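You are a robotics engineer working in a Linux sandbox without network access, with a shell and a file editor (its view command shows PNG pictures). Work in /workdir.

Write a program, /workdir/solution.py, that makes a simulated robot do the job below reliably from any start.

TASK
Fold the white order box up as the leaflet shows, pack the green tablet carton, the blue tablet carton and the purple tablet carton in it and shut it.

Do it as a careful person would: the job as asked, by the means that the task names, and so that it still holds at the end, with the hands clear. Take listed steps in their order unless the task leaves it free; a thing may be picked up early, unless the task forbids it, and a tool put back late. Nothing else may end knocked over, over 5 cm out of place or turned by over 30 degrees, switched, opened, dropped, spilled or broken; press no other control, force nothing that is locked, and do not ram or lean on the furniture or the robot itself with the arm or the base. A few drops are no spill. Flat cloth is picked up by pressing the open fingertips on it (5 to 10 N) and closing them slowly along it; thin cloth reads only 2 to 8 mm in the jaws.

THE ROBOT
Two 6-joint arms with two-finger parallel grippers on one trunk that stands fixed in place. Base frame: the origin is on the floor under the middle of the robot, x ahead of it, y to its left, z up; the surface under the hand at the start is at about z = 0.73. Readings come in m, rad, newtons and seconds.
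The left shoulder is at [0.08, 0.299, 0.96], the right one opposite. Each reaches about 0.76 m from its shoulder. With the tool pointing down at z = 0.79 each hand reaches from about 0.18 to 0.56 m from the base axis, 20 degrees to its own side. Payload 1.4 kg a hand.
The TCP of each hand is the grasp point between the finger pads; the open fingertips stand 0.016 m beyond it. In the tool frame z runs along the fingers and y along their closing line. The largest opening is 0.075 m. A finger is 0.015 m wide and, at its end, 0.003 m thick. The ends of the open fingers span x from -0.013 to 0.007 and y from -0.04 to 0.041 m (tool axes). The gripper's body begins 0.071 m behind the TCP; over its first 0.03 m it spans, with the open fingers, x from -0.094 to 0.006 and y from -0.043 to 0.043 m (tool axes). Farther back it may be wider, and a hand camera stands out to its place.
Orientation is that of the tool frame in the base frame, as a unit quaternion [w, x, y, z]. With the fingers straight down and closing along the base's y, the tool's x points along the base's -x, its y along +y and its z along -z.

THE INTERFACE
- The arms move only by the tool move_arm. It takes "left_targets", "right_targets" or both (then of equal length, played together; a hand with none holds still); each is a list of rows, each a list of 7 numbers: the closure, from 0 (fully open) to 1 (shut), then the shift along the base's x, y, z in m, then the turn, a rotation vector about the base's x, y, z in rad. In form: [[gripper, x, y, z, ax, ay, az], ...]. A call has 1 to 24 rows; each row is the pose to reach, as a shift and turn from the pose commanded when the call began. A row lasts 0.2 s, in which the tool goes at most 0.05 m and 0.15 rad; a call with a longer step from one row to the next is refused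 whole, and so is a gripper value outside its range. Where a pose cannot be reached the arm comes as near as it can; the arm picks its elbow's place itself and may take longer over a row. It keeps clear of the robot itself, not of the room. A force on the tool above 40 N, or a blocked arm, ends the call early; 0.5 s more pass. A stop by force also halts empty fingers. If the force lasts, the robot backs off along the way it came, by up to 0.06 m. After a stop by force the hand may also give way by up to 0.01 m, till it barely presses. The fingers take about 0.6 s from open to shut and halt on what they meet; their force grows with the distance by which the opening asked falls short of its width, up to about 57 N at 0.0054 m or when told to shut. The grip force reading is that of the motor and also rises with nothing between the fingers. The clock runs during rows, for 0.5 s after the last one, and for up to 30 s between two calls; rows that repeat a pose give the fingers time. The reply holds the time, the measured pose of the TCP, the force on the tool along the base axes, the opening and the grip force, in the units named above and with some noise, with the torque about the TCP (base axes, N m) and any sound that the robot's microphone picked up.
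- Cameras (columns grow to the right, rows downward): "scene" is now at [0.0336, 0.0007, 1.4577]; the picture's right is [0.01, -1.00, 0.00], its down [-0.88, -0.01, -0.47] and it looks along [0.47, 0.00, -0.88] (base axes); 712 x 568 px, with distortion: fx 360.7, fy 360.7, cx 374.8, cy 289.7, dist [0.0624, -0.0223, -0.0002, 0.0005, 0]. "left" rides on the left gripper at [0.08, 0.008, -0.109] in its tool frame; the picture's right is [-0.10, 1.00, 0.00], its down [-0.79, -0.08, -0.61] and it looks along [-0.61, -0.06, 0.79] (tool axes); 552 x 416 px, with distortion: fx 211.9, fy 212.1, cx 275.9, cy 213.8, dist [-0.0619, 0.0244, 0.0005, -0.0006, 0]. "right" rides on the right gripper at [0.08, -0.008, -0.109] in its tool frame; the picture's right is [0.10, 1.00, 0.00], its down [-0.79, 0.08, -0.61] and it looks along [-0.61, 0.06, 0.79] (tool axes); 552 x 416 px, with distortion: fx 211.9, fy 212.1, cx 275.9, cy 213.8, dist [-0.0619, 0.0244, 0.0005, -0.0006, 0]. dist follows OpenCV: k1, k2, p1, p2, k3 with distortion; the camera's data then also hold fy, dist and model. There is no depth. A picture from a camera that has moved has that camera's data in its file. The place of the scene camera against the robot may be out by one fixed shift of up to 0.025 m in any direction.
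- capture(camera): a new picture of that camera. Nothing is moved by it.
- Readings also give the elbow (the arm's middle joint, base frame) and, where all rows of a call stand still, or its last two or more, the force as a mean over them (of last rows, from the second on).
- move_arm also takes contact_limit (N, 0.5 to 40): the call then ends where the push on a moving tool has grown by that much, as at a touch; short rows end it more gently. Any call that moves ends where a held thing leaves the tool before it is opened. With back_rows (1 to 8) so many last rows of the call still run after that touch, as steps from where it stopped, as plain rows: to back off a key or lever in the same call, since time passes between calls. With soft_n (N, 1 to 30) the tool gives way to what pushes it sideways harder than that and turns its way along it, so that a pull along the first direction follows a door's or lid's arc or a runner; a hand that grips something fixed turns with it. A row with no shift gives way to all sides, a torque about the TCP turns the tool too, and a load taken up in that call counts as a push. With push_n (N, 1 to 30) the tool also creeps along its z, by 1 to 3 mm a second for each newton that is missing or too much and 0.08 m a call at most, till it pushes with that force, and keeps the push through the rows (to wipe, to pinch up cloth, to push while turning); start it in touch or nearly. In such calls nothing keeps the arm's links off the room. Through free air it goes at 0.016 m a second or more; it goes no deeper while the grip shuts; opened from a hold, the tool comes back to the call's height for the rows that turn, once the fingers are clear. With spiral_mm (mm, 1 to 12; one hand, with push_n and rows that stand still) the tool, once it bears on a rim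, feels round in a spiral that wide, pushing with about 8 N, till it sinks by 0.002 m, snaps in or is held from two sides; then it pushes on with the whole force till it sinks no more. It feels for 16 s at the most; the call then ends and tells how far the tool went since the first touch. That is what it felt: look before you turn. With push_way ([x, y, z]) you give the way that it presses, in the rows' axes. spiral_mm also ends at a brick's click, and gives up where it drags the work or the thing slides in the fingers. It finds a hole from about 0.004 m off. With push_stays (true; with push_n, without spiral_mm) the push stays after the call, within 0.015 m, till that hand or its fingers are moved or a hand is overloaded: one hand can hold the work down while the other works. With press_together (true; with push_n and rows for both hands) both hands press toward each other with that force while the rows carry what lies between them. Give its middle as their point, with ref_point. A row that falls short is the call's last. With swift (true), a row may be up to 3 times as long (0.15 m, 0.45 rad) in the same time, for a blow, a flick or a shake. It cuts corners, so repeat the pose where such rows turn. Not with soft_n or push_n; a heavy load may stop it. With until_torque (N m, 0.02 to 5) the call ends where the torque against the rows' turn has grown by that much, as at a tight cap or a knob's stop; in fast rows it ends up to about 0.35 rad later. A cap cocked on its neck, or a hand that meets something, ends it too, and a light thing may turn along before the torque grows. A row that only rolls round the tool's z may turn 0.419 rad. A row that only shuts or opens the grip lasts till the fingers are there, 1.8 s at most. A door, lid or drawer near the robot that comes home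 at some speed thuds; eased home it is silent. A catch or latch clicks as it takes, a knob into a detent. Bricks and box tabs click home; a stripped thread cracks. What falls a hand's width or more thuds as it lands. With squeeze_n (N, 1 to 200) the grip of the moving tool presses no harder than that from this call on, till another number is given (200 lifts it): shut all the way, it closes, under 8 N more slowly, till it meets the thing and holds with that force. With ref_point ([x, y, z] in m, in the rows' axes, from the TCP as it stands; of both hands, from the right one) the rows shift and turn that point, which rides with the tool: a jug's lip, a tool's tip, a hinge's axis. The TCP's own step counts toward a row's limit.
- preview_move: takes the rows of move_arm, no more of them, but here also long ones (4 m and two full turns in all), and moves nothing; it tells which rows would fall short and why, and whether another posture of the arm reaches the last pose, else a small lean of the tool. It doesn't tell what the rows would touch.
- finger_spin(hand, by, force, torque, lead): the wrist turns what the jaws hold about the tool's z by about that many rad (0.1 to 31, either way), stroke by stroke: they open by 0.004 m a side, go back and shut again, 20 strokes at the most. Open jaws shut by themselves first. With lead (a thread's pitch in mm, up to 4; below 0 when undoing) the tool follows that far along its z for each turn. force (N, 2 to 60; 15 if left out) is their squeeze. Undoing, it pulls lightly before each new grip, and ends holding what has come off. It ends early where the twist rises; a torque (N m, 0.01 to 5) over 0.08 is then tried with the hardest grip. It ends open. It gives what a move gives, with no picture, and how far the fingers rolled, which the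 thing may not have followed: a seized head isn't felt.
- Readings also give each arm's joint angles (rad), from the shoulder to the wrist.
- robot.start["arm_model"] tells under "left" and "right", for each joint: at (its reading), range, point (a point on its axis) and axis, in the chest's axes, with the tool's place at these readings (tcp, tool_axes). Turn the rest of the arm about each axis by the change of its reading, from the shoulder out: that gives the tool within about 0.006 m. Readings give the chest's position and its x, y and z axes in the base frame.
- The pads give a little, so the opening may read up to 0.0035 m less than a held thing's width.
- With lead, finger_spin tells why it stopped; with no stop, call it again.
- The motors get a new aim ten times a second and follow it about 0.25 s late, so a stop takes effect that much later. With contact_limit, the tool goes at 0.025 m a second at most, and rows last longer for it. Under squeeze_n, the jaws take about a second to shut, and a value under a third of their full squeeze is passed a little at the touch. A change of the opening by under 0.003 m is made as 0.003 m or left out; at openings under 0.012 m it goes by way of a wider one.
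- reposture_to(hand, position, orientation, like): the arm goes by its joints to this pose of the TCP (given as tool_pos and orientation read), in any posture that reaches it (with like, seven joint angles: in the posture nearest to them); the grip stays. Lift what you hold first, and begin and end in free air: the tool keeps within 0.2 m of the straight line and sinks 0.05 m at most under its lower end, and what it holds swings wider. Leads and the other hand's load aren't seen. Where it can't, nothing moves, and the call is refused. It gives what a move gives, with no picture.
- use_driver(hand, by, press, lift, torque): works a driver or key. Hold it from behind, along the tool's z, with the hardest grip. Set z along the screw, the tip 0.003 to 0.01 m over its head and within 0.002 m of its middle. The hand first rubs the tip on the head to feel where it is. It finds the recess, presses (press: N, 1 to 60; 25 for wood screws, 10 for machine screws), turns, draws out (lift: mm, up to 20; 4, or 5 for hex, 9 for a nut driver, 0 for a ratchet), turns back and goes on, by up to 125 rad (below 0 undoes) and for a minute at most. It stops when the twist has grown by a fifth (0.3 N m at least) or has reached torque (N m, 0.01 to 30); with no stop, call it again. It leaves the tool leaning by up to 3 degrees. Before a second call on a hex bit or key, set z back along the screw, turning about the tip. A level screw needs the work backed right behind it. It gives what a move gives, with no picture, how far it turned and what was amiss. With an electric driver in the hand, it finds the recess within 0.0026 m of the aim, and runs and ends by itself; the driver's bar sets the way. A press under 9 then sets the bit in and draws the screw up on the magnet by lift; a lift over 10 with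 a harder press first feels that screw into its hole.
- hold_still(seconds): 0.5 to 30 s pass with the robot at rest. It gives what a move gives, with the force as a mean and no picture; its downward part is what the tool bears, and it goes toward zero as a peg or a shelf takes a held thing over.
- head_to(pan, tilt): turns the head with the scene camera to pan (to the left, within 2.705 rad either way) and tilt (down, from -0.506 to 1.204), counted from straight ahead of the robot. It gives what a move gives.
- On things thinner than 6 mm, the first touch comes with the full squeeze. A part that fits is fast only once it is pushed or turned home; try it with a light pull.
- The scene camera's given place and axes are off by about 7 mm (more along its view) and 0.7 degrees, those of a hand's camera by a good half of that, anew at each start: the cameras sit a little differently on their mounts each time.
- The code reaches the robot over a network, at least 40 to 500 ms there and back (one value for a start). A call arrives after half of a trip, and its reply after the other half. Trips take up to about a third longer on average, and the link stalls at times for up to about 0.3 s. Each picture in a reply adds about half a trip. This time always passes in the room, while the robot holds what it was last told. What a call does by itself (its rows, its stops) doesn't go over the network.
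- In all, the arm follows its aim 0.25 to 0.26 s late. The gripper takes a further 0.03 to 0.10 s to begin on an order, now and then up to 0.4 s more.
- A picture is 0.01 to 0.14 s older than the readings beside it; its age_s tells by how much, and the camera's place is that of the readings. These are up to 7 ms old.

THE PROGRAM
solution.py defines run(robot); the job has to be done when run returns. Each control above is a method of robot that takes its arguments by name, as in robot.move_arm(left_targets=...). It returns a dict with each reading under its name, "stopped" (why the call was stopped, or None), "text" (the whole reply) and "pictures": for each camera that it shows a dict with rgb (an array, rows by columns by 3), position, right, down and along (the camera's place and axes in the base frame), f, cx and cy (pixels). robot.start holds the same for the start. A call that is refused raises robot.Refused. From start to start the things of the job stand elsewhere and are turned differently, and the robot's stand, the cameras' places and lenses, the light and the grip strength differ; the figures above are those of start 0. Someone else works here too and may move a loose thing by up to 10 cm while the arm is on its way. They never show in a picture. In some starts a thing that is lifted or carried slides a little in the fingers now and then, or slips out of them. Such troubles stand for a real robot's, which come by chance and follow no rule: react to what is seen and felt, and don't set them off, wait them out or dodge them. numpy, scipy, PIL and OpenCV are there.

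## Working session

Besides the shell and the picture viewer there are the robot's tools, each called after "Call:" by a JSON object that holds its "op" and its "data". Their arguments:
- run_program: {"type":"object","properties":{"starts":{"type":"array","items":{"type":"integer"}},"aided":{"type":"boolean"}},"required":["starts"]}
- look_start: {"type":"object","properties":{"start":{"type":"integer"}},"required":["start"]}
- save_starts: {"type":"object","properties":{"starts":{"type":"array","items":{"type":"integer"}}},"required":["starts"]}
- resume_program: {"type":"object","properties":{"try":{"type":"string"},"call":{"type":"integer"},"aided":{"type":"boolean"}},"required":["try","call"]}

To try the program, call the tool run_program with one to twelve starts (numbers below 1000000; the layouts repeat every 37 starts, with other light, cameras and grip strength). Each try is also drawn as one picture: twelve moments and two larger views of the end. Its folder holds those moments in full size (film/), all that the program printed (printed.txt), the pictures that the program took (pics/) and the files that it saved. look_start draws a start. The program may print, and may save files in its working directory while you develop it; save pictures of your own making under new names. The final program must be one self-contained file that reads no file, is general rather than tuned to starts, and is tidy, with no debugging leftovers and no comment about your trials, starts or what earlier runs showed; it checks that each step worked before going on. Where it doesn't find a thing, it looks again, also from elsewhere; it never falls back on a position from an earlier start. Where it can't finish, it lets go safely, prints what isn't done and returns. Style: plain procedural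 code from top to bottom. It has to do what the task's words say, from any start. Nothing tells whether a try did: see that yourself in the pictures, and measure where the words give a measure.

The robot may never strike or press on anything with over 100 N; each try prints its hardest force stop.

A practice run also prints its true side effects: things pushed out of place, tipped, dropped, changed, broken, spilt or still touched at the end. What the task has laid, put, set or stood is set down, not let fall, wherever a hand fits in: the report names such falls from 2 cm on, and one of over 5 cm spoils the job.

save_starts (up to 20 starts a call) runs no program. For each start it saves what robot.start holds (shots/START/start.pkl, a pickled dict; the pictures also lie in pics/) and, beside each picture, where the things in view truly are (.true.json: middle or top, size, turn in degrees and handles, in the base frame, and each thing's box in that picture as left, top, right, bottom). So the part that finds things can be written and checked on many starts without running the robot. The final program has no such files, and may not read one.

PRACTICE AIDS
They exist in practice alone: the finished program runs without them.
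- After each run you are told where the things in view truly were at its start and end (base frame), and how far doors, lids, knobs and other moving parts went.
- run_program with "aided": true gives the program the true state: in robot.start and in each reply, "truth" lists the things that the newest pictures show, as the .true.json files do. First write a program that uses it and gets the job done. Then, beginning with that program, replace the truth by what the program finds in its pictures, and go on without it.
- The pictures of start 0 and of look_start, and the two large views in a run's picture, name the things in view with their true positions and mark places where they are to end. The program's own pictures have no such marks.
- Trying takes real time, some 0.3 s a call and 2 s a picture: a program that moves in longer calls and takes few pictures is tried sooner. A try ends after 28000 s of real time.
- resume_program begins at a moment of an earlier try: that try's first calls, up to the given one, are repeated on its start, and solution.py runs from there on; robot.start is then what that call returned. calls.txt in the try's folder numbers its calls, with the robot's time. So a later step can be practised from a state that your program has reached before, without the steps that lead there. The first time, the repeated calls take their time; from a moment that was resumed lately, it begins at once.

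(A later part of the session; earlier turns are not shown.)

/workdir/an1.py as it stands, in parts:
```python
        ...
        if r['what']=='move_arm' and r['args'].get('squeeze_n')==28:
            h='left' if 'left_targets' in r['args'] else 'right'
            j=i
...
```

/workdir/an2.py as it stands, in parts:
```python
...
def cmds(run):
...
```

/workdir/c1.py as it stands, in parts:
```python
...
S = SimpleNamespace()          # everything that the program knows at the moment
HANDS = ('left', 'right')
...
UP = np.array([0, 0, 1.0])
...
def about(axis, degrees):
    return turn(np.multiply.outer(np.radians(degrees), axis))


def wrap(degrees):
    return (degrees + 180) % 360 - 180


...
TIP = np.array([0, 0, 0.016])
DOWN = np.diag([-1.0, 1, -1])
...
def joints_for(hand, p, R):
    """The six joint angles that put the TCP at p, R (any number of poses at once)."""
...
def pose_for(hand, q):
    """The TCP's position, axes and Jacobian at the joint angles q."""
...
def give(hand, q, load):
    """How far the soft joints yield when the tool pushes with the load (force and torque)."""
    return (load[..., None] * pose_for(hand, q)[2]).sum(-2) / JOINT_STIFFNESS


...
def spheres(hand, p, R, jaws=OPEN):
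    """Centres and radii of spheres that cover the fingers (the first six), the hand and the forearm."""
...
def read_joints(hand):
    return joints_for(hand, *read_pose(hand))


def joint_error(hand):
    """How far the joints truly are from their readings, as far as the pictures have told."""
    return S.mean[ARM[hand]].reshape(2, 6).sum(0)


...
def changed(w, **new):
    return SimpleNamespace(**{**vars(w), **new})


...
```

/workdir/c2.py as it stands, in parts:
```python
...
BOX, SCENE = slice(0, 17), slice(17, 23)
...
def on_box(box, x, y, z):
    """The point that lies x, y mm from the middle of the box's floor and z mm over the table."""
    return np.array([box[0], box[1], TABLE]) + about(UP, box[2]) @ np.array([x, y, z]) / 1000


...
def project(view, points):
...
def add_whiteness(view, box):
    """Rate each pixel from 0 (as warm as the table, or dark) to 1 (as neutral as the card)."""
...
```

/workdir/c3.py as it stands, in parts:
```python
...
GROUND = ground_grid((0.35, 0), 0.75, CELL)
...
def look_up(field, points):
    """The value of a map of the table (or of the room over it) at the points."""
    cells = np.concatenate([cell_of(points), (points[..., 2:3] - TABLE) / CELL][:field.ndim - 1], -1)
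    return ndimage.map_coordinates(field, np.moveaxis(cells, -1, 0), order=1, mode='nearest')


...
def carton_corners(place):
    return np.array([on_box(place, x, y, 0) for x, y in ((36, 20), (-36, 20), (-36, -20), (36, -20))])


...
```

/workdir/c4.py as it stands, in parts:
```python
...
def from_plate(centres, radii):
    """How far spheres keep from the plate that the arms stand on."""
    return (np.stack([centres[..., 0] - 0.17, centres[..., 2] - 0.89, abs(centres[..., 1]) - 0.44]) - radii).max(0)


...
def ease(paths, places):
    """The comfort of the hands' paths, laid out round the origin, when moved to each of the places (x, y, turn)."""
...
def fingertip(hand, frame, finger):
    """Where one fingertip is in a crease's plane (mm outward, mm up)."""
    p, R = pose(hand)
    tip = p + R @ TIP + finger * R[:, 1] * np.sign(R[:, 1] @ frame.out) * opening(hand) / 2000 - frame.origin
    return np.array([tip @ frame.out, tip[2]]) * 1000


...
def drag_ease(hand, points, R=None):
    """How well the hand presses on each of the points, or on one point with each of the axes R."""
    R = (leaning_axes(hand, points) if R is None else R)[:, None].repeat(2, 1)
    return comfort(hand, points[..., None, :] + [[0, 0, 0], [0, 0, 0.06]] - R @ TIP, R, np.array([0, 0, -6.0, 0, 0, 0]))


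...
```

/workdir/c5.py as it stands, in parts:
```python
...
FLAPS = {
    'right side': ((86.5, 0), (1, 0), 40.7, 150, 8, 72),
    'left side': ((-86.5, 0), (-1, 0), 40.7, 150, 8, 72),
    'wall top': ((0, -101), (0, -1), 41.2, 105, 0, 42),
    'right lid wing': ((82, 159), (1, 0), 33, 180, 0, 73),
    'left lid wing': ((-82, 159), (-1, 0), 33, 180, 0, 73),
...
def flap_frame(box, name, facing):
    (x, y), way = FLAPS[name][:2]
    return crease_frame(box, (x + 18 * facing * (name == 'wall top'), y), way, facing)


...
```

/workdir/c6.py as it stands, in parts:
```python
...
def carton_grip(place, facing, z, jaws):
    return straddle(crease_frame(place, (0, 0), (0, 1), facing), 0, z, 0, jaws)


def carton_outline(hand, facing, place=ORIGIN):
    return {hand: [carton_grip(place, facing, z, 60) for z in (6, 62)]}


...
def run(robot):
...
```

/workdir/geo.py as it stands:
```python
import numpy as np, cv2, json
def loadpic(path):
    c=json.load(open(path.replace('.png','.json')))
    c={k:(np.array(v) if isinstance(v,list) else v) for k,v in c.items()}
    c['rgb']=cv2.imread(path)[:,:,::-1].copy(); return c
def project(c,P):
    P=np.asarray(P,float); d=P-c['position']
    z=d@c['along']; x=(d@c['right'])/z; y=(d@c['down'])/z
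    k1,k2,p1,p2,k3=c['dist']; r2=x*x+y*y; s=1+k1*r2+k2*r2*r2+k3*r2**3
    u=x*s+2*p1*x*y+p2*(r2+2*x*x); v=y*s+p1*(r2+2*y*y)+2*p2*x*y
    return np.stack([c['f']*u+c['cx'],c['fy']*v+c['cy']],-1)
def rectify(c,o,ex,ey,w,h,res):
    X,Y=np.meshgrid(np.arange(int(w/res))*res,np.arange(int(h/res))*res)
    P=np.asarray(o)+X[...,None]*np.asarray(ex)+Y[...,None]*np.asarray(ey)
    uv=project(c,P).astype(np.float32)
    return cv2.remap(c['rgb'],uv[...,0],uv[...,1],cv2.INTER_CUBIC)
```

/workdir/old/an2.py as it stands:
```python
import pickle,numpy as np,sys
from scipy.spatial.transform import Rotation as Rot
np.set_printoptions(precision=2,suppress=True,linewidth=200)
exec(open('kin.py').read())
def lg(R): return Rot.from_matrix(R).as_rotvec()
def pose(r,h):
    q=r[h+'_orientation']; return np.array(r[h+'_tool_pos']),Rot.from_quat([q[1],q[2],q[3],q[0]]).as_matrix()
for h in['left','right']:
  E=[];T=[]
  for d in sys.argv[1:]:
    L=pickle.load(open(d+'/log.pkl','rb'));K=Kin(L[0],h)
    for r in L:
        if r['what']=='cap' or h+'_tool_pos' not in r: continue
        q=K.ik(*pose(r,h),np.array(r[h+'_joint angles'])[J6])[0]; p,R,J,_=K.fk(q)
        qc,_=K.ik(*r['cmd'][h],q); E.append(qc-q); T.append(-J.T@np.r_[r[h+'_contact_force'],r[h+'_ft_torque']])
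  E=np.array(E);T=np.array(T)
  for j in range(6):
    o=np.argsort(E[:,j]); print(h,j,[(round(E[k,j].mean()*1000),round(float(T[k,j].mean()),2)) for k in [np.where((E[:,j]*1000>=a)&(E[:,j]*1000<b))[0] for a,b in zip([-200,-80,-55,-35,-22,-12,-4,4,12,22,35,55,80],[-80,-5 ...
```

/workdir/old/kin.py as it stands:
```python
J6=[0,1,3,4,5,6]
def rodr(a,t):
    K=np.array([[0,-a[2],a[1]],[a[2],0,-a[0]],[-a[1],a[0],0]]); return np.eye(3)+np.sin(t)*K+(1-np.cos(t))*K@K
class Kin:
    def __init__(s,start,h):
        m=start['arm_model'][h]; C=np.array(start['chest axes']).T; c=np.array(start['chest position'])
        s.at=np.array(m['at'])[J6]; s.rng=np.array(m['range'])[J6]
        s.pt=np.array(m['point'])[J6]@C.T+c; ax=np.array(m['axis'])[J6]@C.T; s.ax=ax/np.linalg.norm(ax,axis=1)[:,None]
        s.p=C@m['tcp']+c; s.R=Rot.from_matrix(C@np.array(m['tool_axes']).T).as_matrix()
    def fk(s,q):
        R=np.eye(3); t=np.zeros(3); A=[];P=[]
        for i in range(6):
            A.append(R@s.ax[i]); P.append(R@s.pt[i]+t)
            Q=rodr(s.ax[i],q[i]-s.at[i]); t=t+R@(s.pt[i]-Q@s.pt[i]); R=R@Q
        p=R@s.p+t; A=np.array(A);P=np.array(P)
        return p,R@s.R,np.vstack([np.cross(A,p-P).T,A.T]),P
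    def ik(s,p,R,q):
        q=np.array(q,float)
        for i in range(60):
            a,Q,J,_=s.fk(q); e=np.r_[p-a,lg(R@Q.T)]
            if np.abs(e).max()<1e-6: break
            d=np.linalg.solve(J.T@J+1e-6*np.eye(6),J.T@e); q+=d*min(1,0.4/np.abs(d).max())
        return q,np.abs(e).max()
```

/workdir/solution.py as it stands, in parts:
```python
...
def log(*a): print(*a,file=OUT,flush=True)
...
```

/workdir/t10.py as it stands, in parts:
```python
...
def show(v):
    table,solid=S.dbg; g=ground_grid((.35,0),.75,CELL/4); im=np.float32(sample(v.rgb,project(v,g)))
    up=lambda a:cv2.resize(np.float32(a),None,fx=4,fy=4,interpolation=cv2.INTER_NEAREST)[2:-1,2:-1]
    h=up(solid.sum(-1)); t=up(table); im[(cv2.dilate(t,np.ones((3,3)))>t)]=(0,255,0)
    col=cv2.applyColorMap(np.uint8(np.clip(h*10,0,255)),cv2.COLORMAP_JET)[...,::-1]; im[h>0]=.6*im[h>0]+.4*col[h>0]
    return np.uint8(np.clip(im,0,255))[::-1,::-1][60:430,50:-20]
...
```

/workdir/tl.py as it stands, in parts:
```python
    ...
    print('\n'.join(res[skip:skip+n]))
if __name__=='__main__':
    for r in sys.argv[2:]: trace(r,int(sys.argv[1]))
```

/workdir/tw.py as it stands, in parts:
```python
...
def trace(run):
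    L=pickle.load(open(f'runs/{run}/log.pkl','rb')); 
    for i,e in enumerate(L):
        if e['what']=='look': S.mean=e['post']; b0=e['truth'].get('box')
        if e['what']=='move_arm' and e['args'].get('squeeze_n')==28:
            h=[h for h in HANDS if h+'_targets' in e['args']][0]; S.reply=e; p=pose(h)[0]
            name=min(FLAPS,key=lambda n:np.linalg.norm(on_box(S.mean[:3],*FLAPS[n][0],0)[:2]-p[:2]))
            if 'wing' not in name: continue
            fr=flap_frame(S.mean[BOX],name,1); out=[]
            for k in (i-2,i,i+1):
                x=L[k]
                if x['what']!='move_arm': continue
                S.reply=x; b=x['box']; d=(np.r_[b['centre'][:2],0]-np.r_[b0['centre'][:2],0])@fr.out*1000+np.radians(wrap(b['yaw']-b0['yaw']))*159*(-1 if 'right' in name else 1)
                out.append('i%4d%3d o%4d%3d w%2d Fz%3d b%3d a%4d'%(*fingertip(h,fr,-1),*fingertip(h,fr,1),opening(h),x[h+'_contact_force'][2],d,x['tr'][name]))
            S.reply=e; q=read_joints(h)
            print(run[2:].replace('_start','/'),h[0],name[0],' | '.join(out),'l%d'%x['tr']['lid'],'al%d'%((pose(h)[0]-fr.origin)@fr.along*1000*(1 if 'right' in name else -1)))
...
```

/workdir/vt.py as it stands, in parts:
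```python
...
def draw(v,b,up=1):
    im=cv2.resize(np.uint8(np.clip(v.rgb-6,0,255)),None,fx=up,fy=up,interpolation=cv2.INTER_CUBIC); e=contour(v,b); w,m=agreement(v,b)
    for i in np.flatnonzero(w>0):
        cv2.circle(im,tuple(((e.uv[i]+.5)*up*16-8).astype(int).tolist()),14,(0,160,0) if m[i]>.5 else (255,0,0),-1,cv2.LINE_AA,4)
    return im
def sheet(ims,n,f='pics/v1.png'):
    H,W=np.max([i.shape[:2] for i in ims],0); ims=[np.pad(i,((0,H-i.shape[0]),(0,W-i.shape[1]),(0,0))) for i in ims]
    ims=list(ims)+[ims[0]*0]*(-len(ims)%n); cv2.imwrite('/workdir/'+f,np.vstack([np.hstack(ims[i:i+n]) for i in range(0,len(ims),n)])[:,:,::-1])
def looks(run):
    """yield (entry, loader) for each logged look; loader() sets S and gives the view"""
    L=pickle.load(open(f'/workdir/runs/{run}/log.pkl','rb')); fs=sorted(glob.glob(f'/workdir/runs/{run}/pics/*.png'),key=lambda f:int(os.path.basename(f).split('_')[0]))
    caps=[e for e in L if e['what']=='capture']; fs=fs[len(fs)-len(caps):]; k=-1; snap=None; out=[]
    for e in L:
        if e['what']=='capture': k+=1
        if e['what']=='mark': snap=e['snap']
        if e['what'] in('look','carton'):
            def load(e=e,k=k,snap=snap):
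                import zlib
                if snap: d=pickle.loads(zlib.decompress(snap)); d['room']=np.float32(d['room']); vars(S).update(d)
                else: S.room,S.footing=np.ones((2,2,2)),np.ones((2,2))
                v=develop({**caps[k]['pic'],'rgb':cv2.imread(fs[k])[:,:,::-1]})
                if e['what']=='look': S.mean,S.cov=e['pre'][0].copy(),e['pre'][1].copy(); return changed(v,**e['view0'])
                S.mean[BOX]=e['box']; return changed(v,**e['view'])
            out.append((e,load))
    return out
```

View /workdir/pics/v1.png

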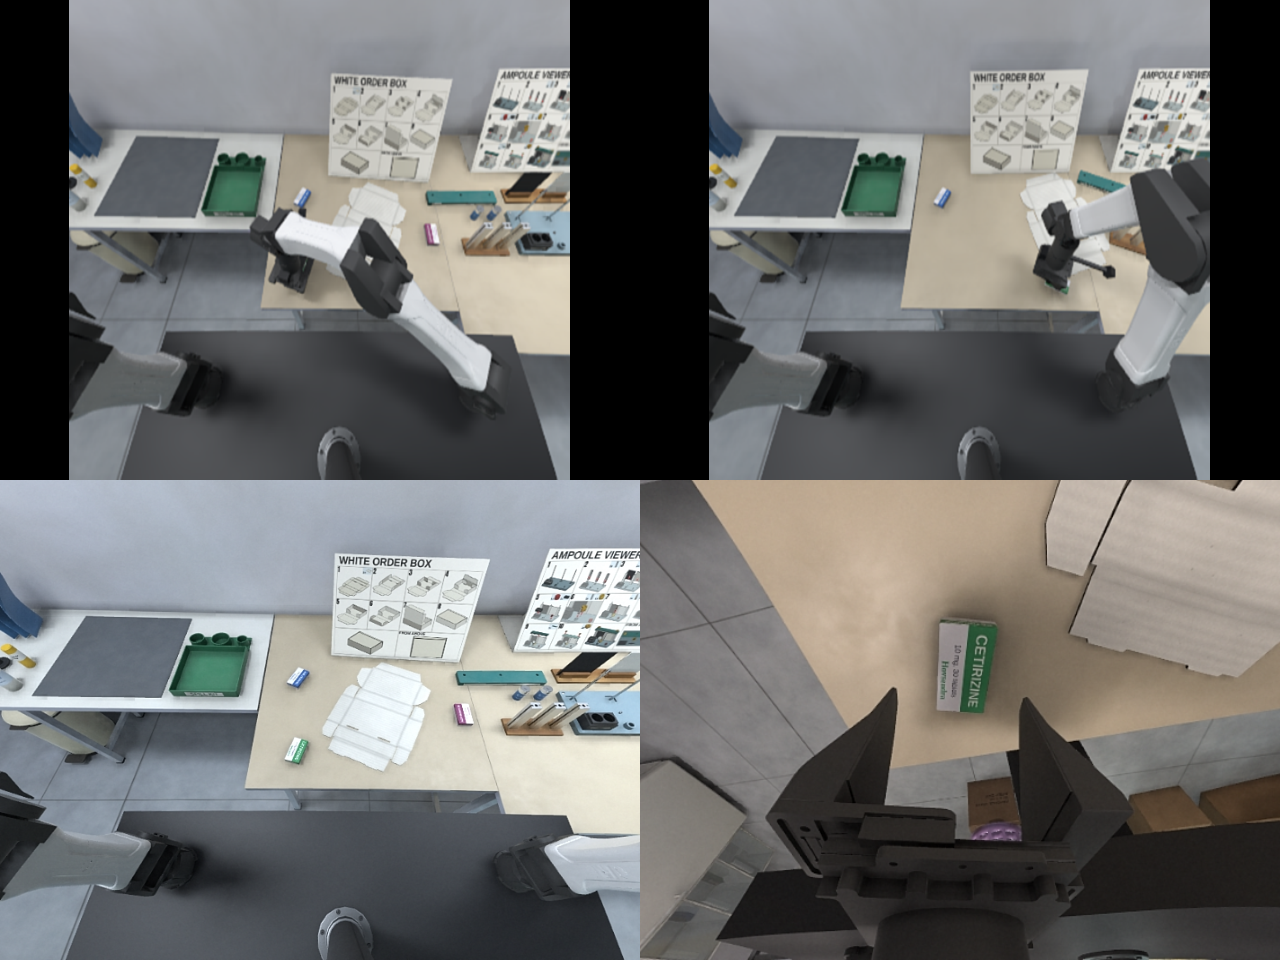

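```bash
cd /workdir; python3 - <<'E'
from an2 import *
L=pickle.load(open('runs/067_start21/log.pkl','rb'))
lk=[e for e in L if e['what']=='look']; S.mean=lk[3]['post']
print(np.degrees(joint_error('right')).round(1))
for c in cmds('067_start21'):
    if 26<=c[0]<=36:
        e=c[6]; S.reply=e; p,R=pose('right'); T=np.array(e['args']['right_targets'])
        print(c[0],'tip z',round((p+R@TIP)[2]*1000-730,1),'read',round(e['right_tool_pos'][2]*1000-746,1),'cmd',round(c[7][0][2]*1000-746,1),'rows z',(1000*(c[7][0][2]+T[:,3]-T[-1,3])-746).round().astype(int), e['right_contact_force'])
E
grep -h "carry at" runs/06[3-7]_start*/log.txt | awk '{print $3}' | sort -n | uniq -c | awk '{printf "%s x%s, ",$2,$1}'
```

```text
[-0.3  1.1 -1.3  1.8  0.8  0.5]
26 tip z 23.5 read 27.5 cmd 34.8 rows z [35] [0.8, 0.7, 0.5]
27 tip z 10.4 read 14.6 cmd 0.8 rows z [15  8  1] [-0.6, 0.3, 0.6]
28 tip z 10.2 read 14.4 cmd 0.8 rows z [1] [0.5, -0.8, 1.5]
30 tip z 21.6 read 25.6 cmd 34.6 rows z [35] [0.4, 0.0, -0.9]
31 tip z 18.8 read 19.3 cmd 22.5 rows z [35 25 25 25 25 25 25 25 25 24 24 24 24 24 24 24 24 23 23 23 23 23 23 23] [2.0, 0.4, -0.5]
32 tip z 23.0 read 23.5 cmd 30.2 rows z [22 22 23 23 23 23 23 23 23 30] [0.3, -1.0, -2.3]
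33 tip z 18.1 read 18.9 cmd 14.3 rows z [14] [0.0, 0.4, 0.8]
34 tip z 19.1 read 19.9 cmd 18.4 rows z [18] [-2.4, 0.2, 0.5]
35 tip z 9.0 read 9.9 cmd -0.1 rows z [7 0] [-0.3, 0.8, 10.4]
36 tip z 62.8 read 62.8 cmd 67.4 rows z [ 0  0  0 29 48 67 67] [0.4, 0.3, -1.6]
24 x54, 36 x20, 59 x15, 60 x23, 74 x2, 76 x5, 84 x3, 94 x1, 116 x2, 124 x1, 154 x2, 156 x1, 166 x1, 174 x1, 
```

```bash
cd /workdir; cat mp.py; rm -f pics/v1.png; ls runs/067_start20/pics | grep png | tail -22 | tr '\n' ' '; python3 - <<'E'
from vt import *
lk=[(e,l) for e,l in looks('067_start20') if e['what']=='look']
ims=[]
for e,l in lk:
    if e['call'] in(568,645,662) or (e['view0']['camera']=='scene' and 15<e['call']<30):
        v=l(); im=draw(v,e['post'][BOX])
        if e['view0']['camera']=='scene':
            import zlib
            L=pickle.load(open('runs/067_start20/log.pkl','rb')); d=pickle.loads(zlib.decompress([m for m in L if m['what']=='mark'][0]['snap']))
            pts=GROUND[abs(d['footing'])<0.006]
            for u in project(v,pts): cv2.circle(im,tuple(u.astype(int).tolist()),1,(255,0,255),-1)
        ims.append(cv2.resize(im,(640,500)))
sheet(ims[:4],2)
E
```

```text
# mp.py RUN : last survey picture and map of each start
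import sys,glob,pickle,zlib,numpy as np,cv2,os
G={}; exec(''.join(open(f).read() for f in sorted(glob.glob('c[1-3].py'))),G)
rows=[]
for d in sorted(glob.glob('runs/'+sys.argv[1]+'*')):
    L=pickle.load(open(d+'/log.pkl','rb')); m=[r for r in L if r['what']=='mark'][0]; s=pickle.loads(zlib.decompress(m['snap']))
    n=[r for r in L if r['what']=='capture' and r['call']<=m['call'] and r['args']['camera']=='scene']
    pic=cv2.imread(sorted(glob.glob(d+'/pics/*scene.png'))[len(n)-1+int(os.path.exists(d+'/pics/000_scene.png'))])
    table,h=s['dbg']; im=np.zeros(table.shape+(3,),np.uint8); im[table]=(90,130,160); im[h>0]=np.c_[0*h[h>0],np.clip(255-h[h>0]*10,0,255),255+0*h[h>0]]
    im=im[::-1,::-1][30:115]; im=cv2.resize(im,None,fx=4,fy=4,interpolation=cv2.INTER_NEAREST)
    for y in np.arange(-.6,.61,.2): cv2.putText(im,'%.1f'%y,(int((.75-y)*400)-10,335),0,.35,(255,255,255))
    for x in np.arange(0,.8,.2): cv2.putText(im,'%.1f'%x,(0,int((.8-x)*400)),0,.35,(255,255,255))
    rows.append(np.hstack([cv2.resize(pic[60:460],(604,340)),im]))
if os.path.exists('pics/v1.png'): os.remove('pics/v1.png')
cv2.imwrite('pics/v1.png',np.vstack(rows))
556_left.png 569_left.png 582_left.png 600_left.png 604_left.png 615_left.png 619_left.png 631_left.png 642_left.png 654_left.png 668_left.png 681_left.png 694_left.png 699_left.png 716_left.png 719_scene.png 722_left.png 725_left.png 728_left.png 732_right.png 735_right.png 738_right.png Traceback (most recent call last):
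  File "<stdin>", line 6, in <module>
  File "/workdir/vt.py", line 8, in draw
    im=cv2.resize(np.uint8(np.clip(v.rgb-6,0,255)),None,fx=up,fy=up,interpolation=cv2.INTER_CUBIC); e=contour(v,b); w,m=agreement(v,b)
                                                                                                                        ~~~~~~~~~^^^^^
  File "/workdir/c2.py", line 279, in agreement
    return edges.weight, np.minimum(edge_strength(view, edges, reach, 1.5)[1].max(1), 0.5) * 2
                                    ~~~~~~~~~~~~~^^^^^^^^^^^^^^^^^^^^^^^^^
  File "/workdir/c2.py", line 270, in edge_strength
    white, light = (cv2.filter2D(sample(image, lines), -1, kernel)[:, m:-m] for image in (view.white, view.light))
                                                                                          ^^^^^^^^^^
AttributeError: 'types.SimpleNamespace' object has no attribute 'white'
```

View /workdir/pics/v1.png

```text
The path /workdir/pics/v1.png does not exist. Please provide a valid path.
```

```bash
cd /workdir; rm -f pics/v1.png; python3 - <<'E'
from vt import *
import zlib
lk=[(e,l) for e,l in looks('067_start20') if e['what']=='look']
ims=[]
for e,l in lk:
    if e['call'] in(568,645,662) or (e['view0']['camera']=='scene' and 15<e['call']<30):
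        v=l(); add_whiteness(v,e['post'][BOX]); v=changed(v,**(e['view'] or {})); im=draw(v,e['post'][BOX])
        L=pickle.load(open('runs/067_start20/log.pkl','rb')); d=pickle.loads(zlib.decompress([m for m in L if m['what']=='mark'][0]['snap']))
        pts=GROUND[abs(d['footing'])<0.006]; pts=pts[((pts-v.at)@v.R)[:,2]>.05]
        for u in project(v,pts): cv2.circle(im,tuple(u.astype(int).tolist()),2,(255,0,255),-1)
        ims.append(cv2.resize(im,(640,500)))
sheet(ims[:4],2)
E
```

```text
(no output)
```

View /workdir/pics/v1.png

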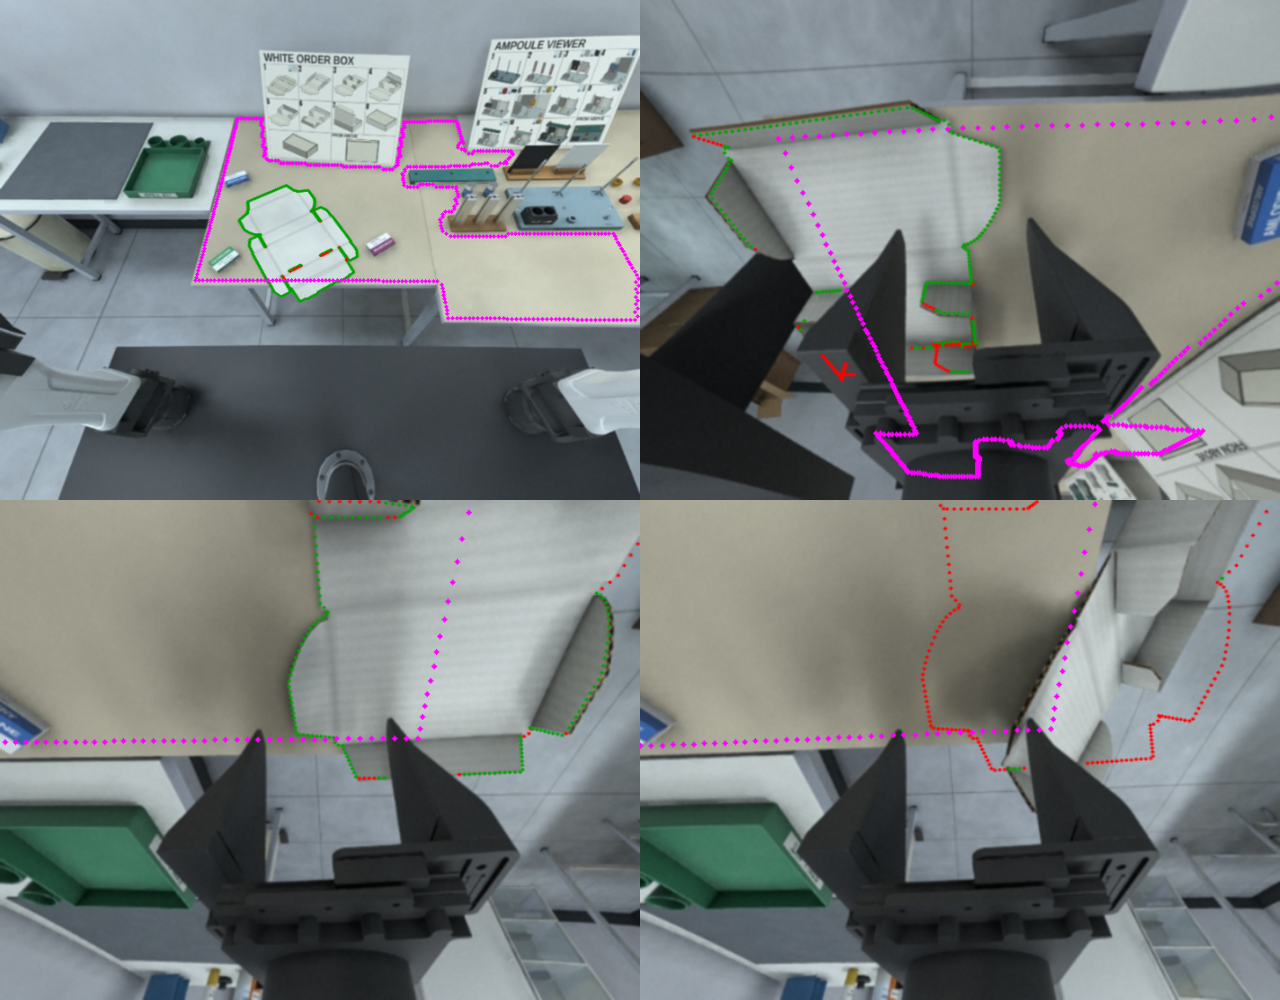

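```bash
cd /workdir; cat > ts.py <<'E'
# ts.py: first strokes on flat flaps
from vt import *
def trace(run,show):
    L=pickle.load(open(f'runs/{run}/log.pkl','rb')); 
    for i,e in enumerate(L):
        if e['what']=='look': S.mean=e['post']; b0=e['truth'].get('box'); k0=i
        if e['what']=='move_arm' and e['args'].get('squeeze_n')==16 and L[i-1]['args'].get('squeeze_n')!=16 and len(L[i-1]['args'].get('left_targets',L[i-1]['args'].get('right_targets',[])))>3:
            h=[h for h in HANDS if h+'_targets' in e['args']][0]; S.reply=L[i-1]; p,R=pose(h)
            name=min(FLAPS,key=lambda n:np.linalg.norm(on_box(S.mean[:3],*FLAPS[n][0],0)[:2]-p[:2]))
            if L[i-1]['tr'][name]>12: continue
            fr=flap_frame(S.mean[BOX],name,1); out=[]
            j=i
            while L[j+1]['args'].get('squeeze_n')==16: j+=1
            nx=[x for x in L[j:] if x['what']=='look']
            if not nx or 'box' not in nx[0]['truth']: continue
            res=nx[0]['truth']; b=res['box']
            d=(np.r_[b['centre'][:2],0]-np.r_[b0['centre'][:2],0])*1000+np.radians(wrap(b['yaw']-b0['yaw']))*np.cross(UP,fr.origin-np.r_[S.mean[:2],0])*1000
            q=read_joints(h); F=-17*UP-4.5*fr.out; lead=give(h,q,np.r_[F,np.cross(R@TIP,F)]); lead=1000*np.linalg.norm(pose_for(h,q)[2][:3]@lead)
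            for k in (i-1,j):
                x=L[k]; S.reply=x; out.append('i%4d%3d o%4d%3d F%3d%3d'%(*fingertip(h,fr,-1),*fingertip(h,fr,1),np.array(x[h+'_contact_force'])@fr.out,x[h+'_contact_force'][2]))
            a=round(res[name]['now']) if name in res else 0
            if show(a,name): print(run[2:].replace('_start','/'),h[0],''.join(w[0] for w in name.split()),' | '.join(out),'a%d b%d ld%d'%(a,d@fr.out,lead),'sw%d'%wrap(np.degrees(np.arctan2(*fr.out[1::-1])-q[0])),'q5 %d'%np.degrees(q[5]))
if __name__=='__main__':
  for r in sorted(glob.glob('runs/06[67]_start*')): trace(r[5:],lambda a,n:a<9)
  print()
  for r in sorted(glob.glob('runs/067_start1[469]')): trace(r[5:],lambda a,n:a>=9)
E
python3 ts.py
```

```text
6/15 r lf i -38  0 o  36 -4 F  0 18 | i -37  1 o  -9 23 F -1  3 a0 b-19 ld90 sw10 q5 83
6/15 r lf i -43  2 o  31 -2 F -4 22 | i -49 -6 o -18 14 F  0 23 a1 b-13 ld83 sw10 q5 82
6/15 r lf i -45  5 o  27  0 F -6 23 | i -52 -1 o -17 19 F  2 15 a0 b-12 ld80 sw10 q5 82
6/20 l lf i -35  1 o  39  0 F -1 20 | i -36  2 o  -9 23 F  2 17 a6 b2 ld46 sw77 q5 8
6/20 l rlw i -38  1 o  36 -1 F  0 23 | i -47 -4 o -20 15 F-10 33 a7 b1 ld90 sw0 q5 86
6/20 l llw i -51  0 o  22 -4 F -4 29 | i -44  5 o  -3 32 F -1  4 a0 b3 ld90 sw3 q5 -97
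6/3 r llw i -36 -1 o  38 -5 F  1 20 | i -49 -9 o -22 10 F -3 27 a1 b-7 ld99 sw2 q5 -93
7/18 r lf i -32  0 o  42 -2 F  2 26 | i -36  1 o  -8 23 F  6 16 a8 b0 ld18 sw-133 q5 49
7/19 r rlw i -34  1 o  40 -1 F  0 22 | i -62  3 o -32 22 F  3 18 a1 b-33 ld26 sw166 q5 101
7/20 l lf i -37  1 o  37 -1 F -1 20 | i -34  0 o  -8 20 F  1 19 a6 b2 ld55 sw-69 q5 -25
7/20 l rlw i -40  3 o  33  0 F -4 21 | i -41  3 o -13 25 F  0 15 a1 b-11 ld79 sw1 q5 84
7/20 l rlw i -40  4 o  33  0 F -4 23 | i -40  3 o -12 26 F  0 14 a1 b-7 ld77 sw1 q5 84
7/20 l rlw i -40  3 o  34  0 F -2 24 | i -41  3 o -12 26 F  0 14 a1 b-7 ld76 sw1 q5 84
7/20 l rlw i -36  3 o  37  0 F -4 23 | i -36  4 o  -8 27 F -3 19 a1 b-8 ld77 sw1 q5 84
7/22 r ls i -30  0 o  44 -3 F  2 20 | i -34  0 o  -1 24 F -1 18 a6 b-1 ld80 sw31 q5 57
7/22 r lf i -36  1 o  38 -1 F  0 20 | i -38  0 o -10 23 F -8 26 a5 b-1 ld88 sw9 q5 79
7/8 r lf i -32  2 o  42  0 F  0 25 | i -31  1 o  39 -1 F  0  1 a0 b0 ld28 sw-104 q5 18
7/8 r rlw i -34  2 o  40  0 F  0 22 | i -29  1 o  39 -1 F  0  4 a1 b1 ld37 sw-174 q5 88

7/14 r rs i -28  1 o  46 -1 F  0 21 | i -20  3 o  12 31 F  4 16 a28 b-9 ld46 sw-91 q5 2
7/14 r ls i -27  1 o  47 -1 F -3 21 | i -21  1 o   9 26 F  4 12 a31 b-2 ld65 sw62 q5 28
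7/14 r wt i -28  0 o  46 -2 F  0 19 | i -25  1 o   9 29 F  5 17 a13 b-15 ld39 sw-84 q5 -4
7/14 l rlw i -36  2 o  37 -1 F  1 20 | i -36  0 o  -8 22 F  1 19 a23 b4 ld73 sw42 q5 51
7/14 r lf i -38  1 o  36 -2 F  0 19 | i -40  1 o -11 24 F  1 20 a17 b0 ld50 sw-71 q5 -17
7/14 r llw i -44  1 o  29 -3 F -4 26 | i -40  1 o  -8 24 F  3  8 a18 b0 ld88 sw5 q5 -95
7/14 r llw i -37  0 o  37  1 F -1 27 | i -42 -3 o -15 13 F -8 29 a10 b18 ld98 sw5 q5 -95
7/14 r llw i -45  0 o  29 -3 F -5 27 | i -30  3 o   4 29 F  1  0 a39 b-19 ld92 sw7 q5 -96
7/16 r rs i -27 -1 o  46 -4 F -1 16 | i -24  0 o   6 23 F  1 19 a29 b-4 ld51 sw-82 q5 -8
7/16 r ls i -27  0 o  47 -2 F -1 19 | i -25  0 o   6 23 F  5 14 a31 b-1 ld64 sw70 q5 19
7/16 r wt i -25  0 o  48 -3 F -1 16 | i -22  0 o  12 30 F  1 14 a19 b-10 ld28 sw-96 q5 4
7/16 r lf i -35  0 o  38 -2 F  0 18 | i -41 -1 o -13 19 F  2 18 a22 b-2 ld57 sw70 q5 18
7/16 r rlw i -37  0 o  36 -4 F -3 20 | i -40  0 o -11 23 F  1 11 a37 b-2 ld100 sw-6 q5 94
7/16 r llw i -35  0 o  38 -1 F -1 17 | i -36  1 o  -9 22 F  2 17 a32 b1 ld26 sw-97 q5 5
7/19 r ls i -27  2 o  46 -1 F -1 19 | i -23  3 o   7 28 F  2 15 a31 b-2 ld46 sw-87 q5 -4
7/19 r rs i -27  2 o  47  0 F -1 20 | i -22  2 o   8 26 F  5 13 a30 b-10 ld61 sw66 q5 21
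7/19 r wt i -29  1 o  45 -2 F  1 21 | i -25  0 o  13 33 F  4 19 a22 b-10 ld69 sw-47 q5 -44
7/19 r llw i -37  0 o  37 -1 F  1 22 | i -36  0 o -10 21 F -4 24 a20 b0 ld76 sw-24 q5 -68
7/19 r lf i -35  2 o  38  0 F -3 21 | i -35  4 o  -8 25 F  4 18 a19 b3 ld30 sw-103 q5 11
7/19 r rlw i -34  1 o  40  0 F  0 20 | i -42  4 o -11 27 F  4 16 a34 b-25 ld25 sw168 q5 100
```

```bash
cd /workdir; rm -f pics/v1.png; python3 - <<'E'
from vt import *
import zlib
lk=[(e,l) for e,l in looks('067_start8') if e['what']=='carton' and e['a'][0]=='purple']
ims=[]
for e,l in lk:
    print(e['call'],e['view']['camera'],e['r'],round(e['q'],2),e['truth'].get('purple tablet carton',{}).get('centre'))
e,l=lk[-1]; v=l(); place=e['r']; im=np.uint8(np.clip(v.rgb-6,0,255)).copy()
for u in project(v,carton_corners(place)+.017*UP): cv2.circle(im,tuple(u.astype(int).tolist()),2,(255,0,0),-1)
pl=np.array([(0.17,y,.89) for y in np.arange(-.44,0,.02)]+[(x,-.44,.89) for x in np.arange(-.1,.17,.02)]); pl=pl[((pl-v.at)@v.R)[:,2]>.03]
for u in project(v,pl): cv2.circle(im,tuple(u.astype(int).tolist()),2,(255,255,0),-1)
pts=GROUND[abs(S.footing)<0.006]; pts=pts[((pts-v.at)@v.R)[:,2]>.05]
for u in project(v,pts): cv2.circle(im,tuple(u.astype(int).tolist()),1,(255,0,255),-1)
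ims.append(im)
e0,l0=lk[1]; v=l0(); im=np.uint8(np.clip(v.rgb-6,0,255)).copy()
for u in project(v,pl): cv2.circle(im,tuple(u.astype(int).tolist()),2,(255,255,0),-1)
for u in project(v,carton_corners(place)+.017*UP): cv2.circle(im,tuple(u.astype(int).tolist()),2,(255,0,0),-1)
ims.append(im); sheet(ims,2)
l(); S.cartons={}
for h in HANDS: print(h,[ease(carton_outline(h,f),place) for f in(1,-1)])
leanings = np.array([about(UP, a) @ about([0, 1, 0], lean) @ about(UP, b - a) @ DOWN for lean in (8, 20, 32, 44, 54) for a in range(0, 360, 20) for b in range(0, 360, 20)])
d=drag_ease('right',on_box(place,0,0,17),leanings); print(d.max(),look_up(S.footing,on_box(place,0,0,0)[None]),look_up(S.room,on_box(place,0,0,0)[None]))
for f in (1,-1):
    w=carton_grip(place,f,6,60); c,r=spheres('right',w.p,w.R,60); print(joints_for('right',w.p,w.R).round(2),from_plate(c,r).round(3))
E
```

```text
6 scene None 0.46 None
18 scene None 0.46 [0.098, -0.489, 0.738]
68 scene None 0.46 [0.098, -0.489, 0.738]
68 scene None 0.44 [0.098, -0.489, 0.738]
71 left None 0.41 [0.098, -0.489, 0.738]
71 left None 0.43 [0.098, -0.489, 0.738]
74 left None 0.43 [0.098, -0.489, 0.738]
74 left None 0.49 [0.098, -0.489, 0.738]
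77 left None 0.44 [0.098, -0.489, 0.738]
77 left None 0.32 [0.098, -0.489, 0.738]
81 right None 0.42 [0.098, -0.489, 0.738]
81 right [  0.115   -0.4615 -35.    ] 0.83 [0.098, -0.489, 0.738]
left [array([-0.015]), array([-0.1474])]
right [array([-0.22]), array([-0.2599])]
0.04970508275060137 [-0.09] [0.2]
[-1.12  0.26  2.63  0.25 -0.   -0.51] [-0.012  0.04  -0.016  0.041 -0.018  0.037  0.012  0.045 -0.015  0.017  0.011  0.007 -0.052 -0.021  0.045  0.06   0.115  0.168  0.221]
[-1.43  0.06  2.91  0.17 -0.    2.32] [ 0.039 -0.013  0.027 -0.03   0.005 -0.05  -0.033 -0.066 -0.006 -0.038 -0.04  -0.012  0.038  0.02  -0.002  0.06   0.117  0.172  0.227]
```

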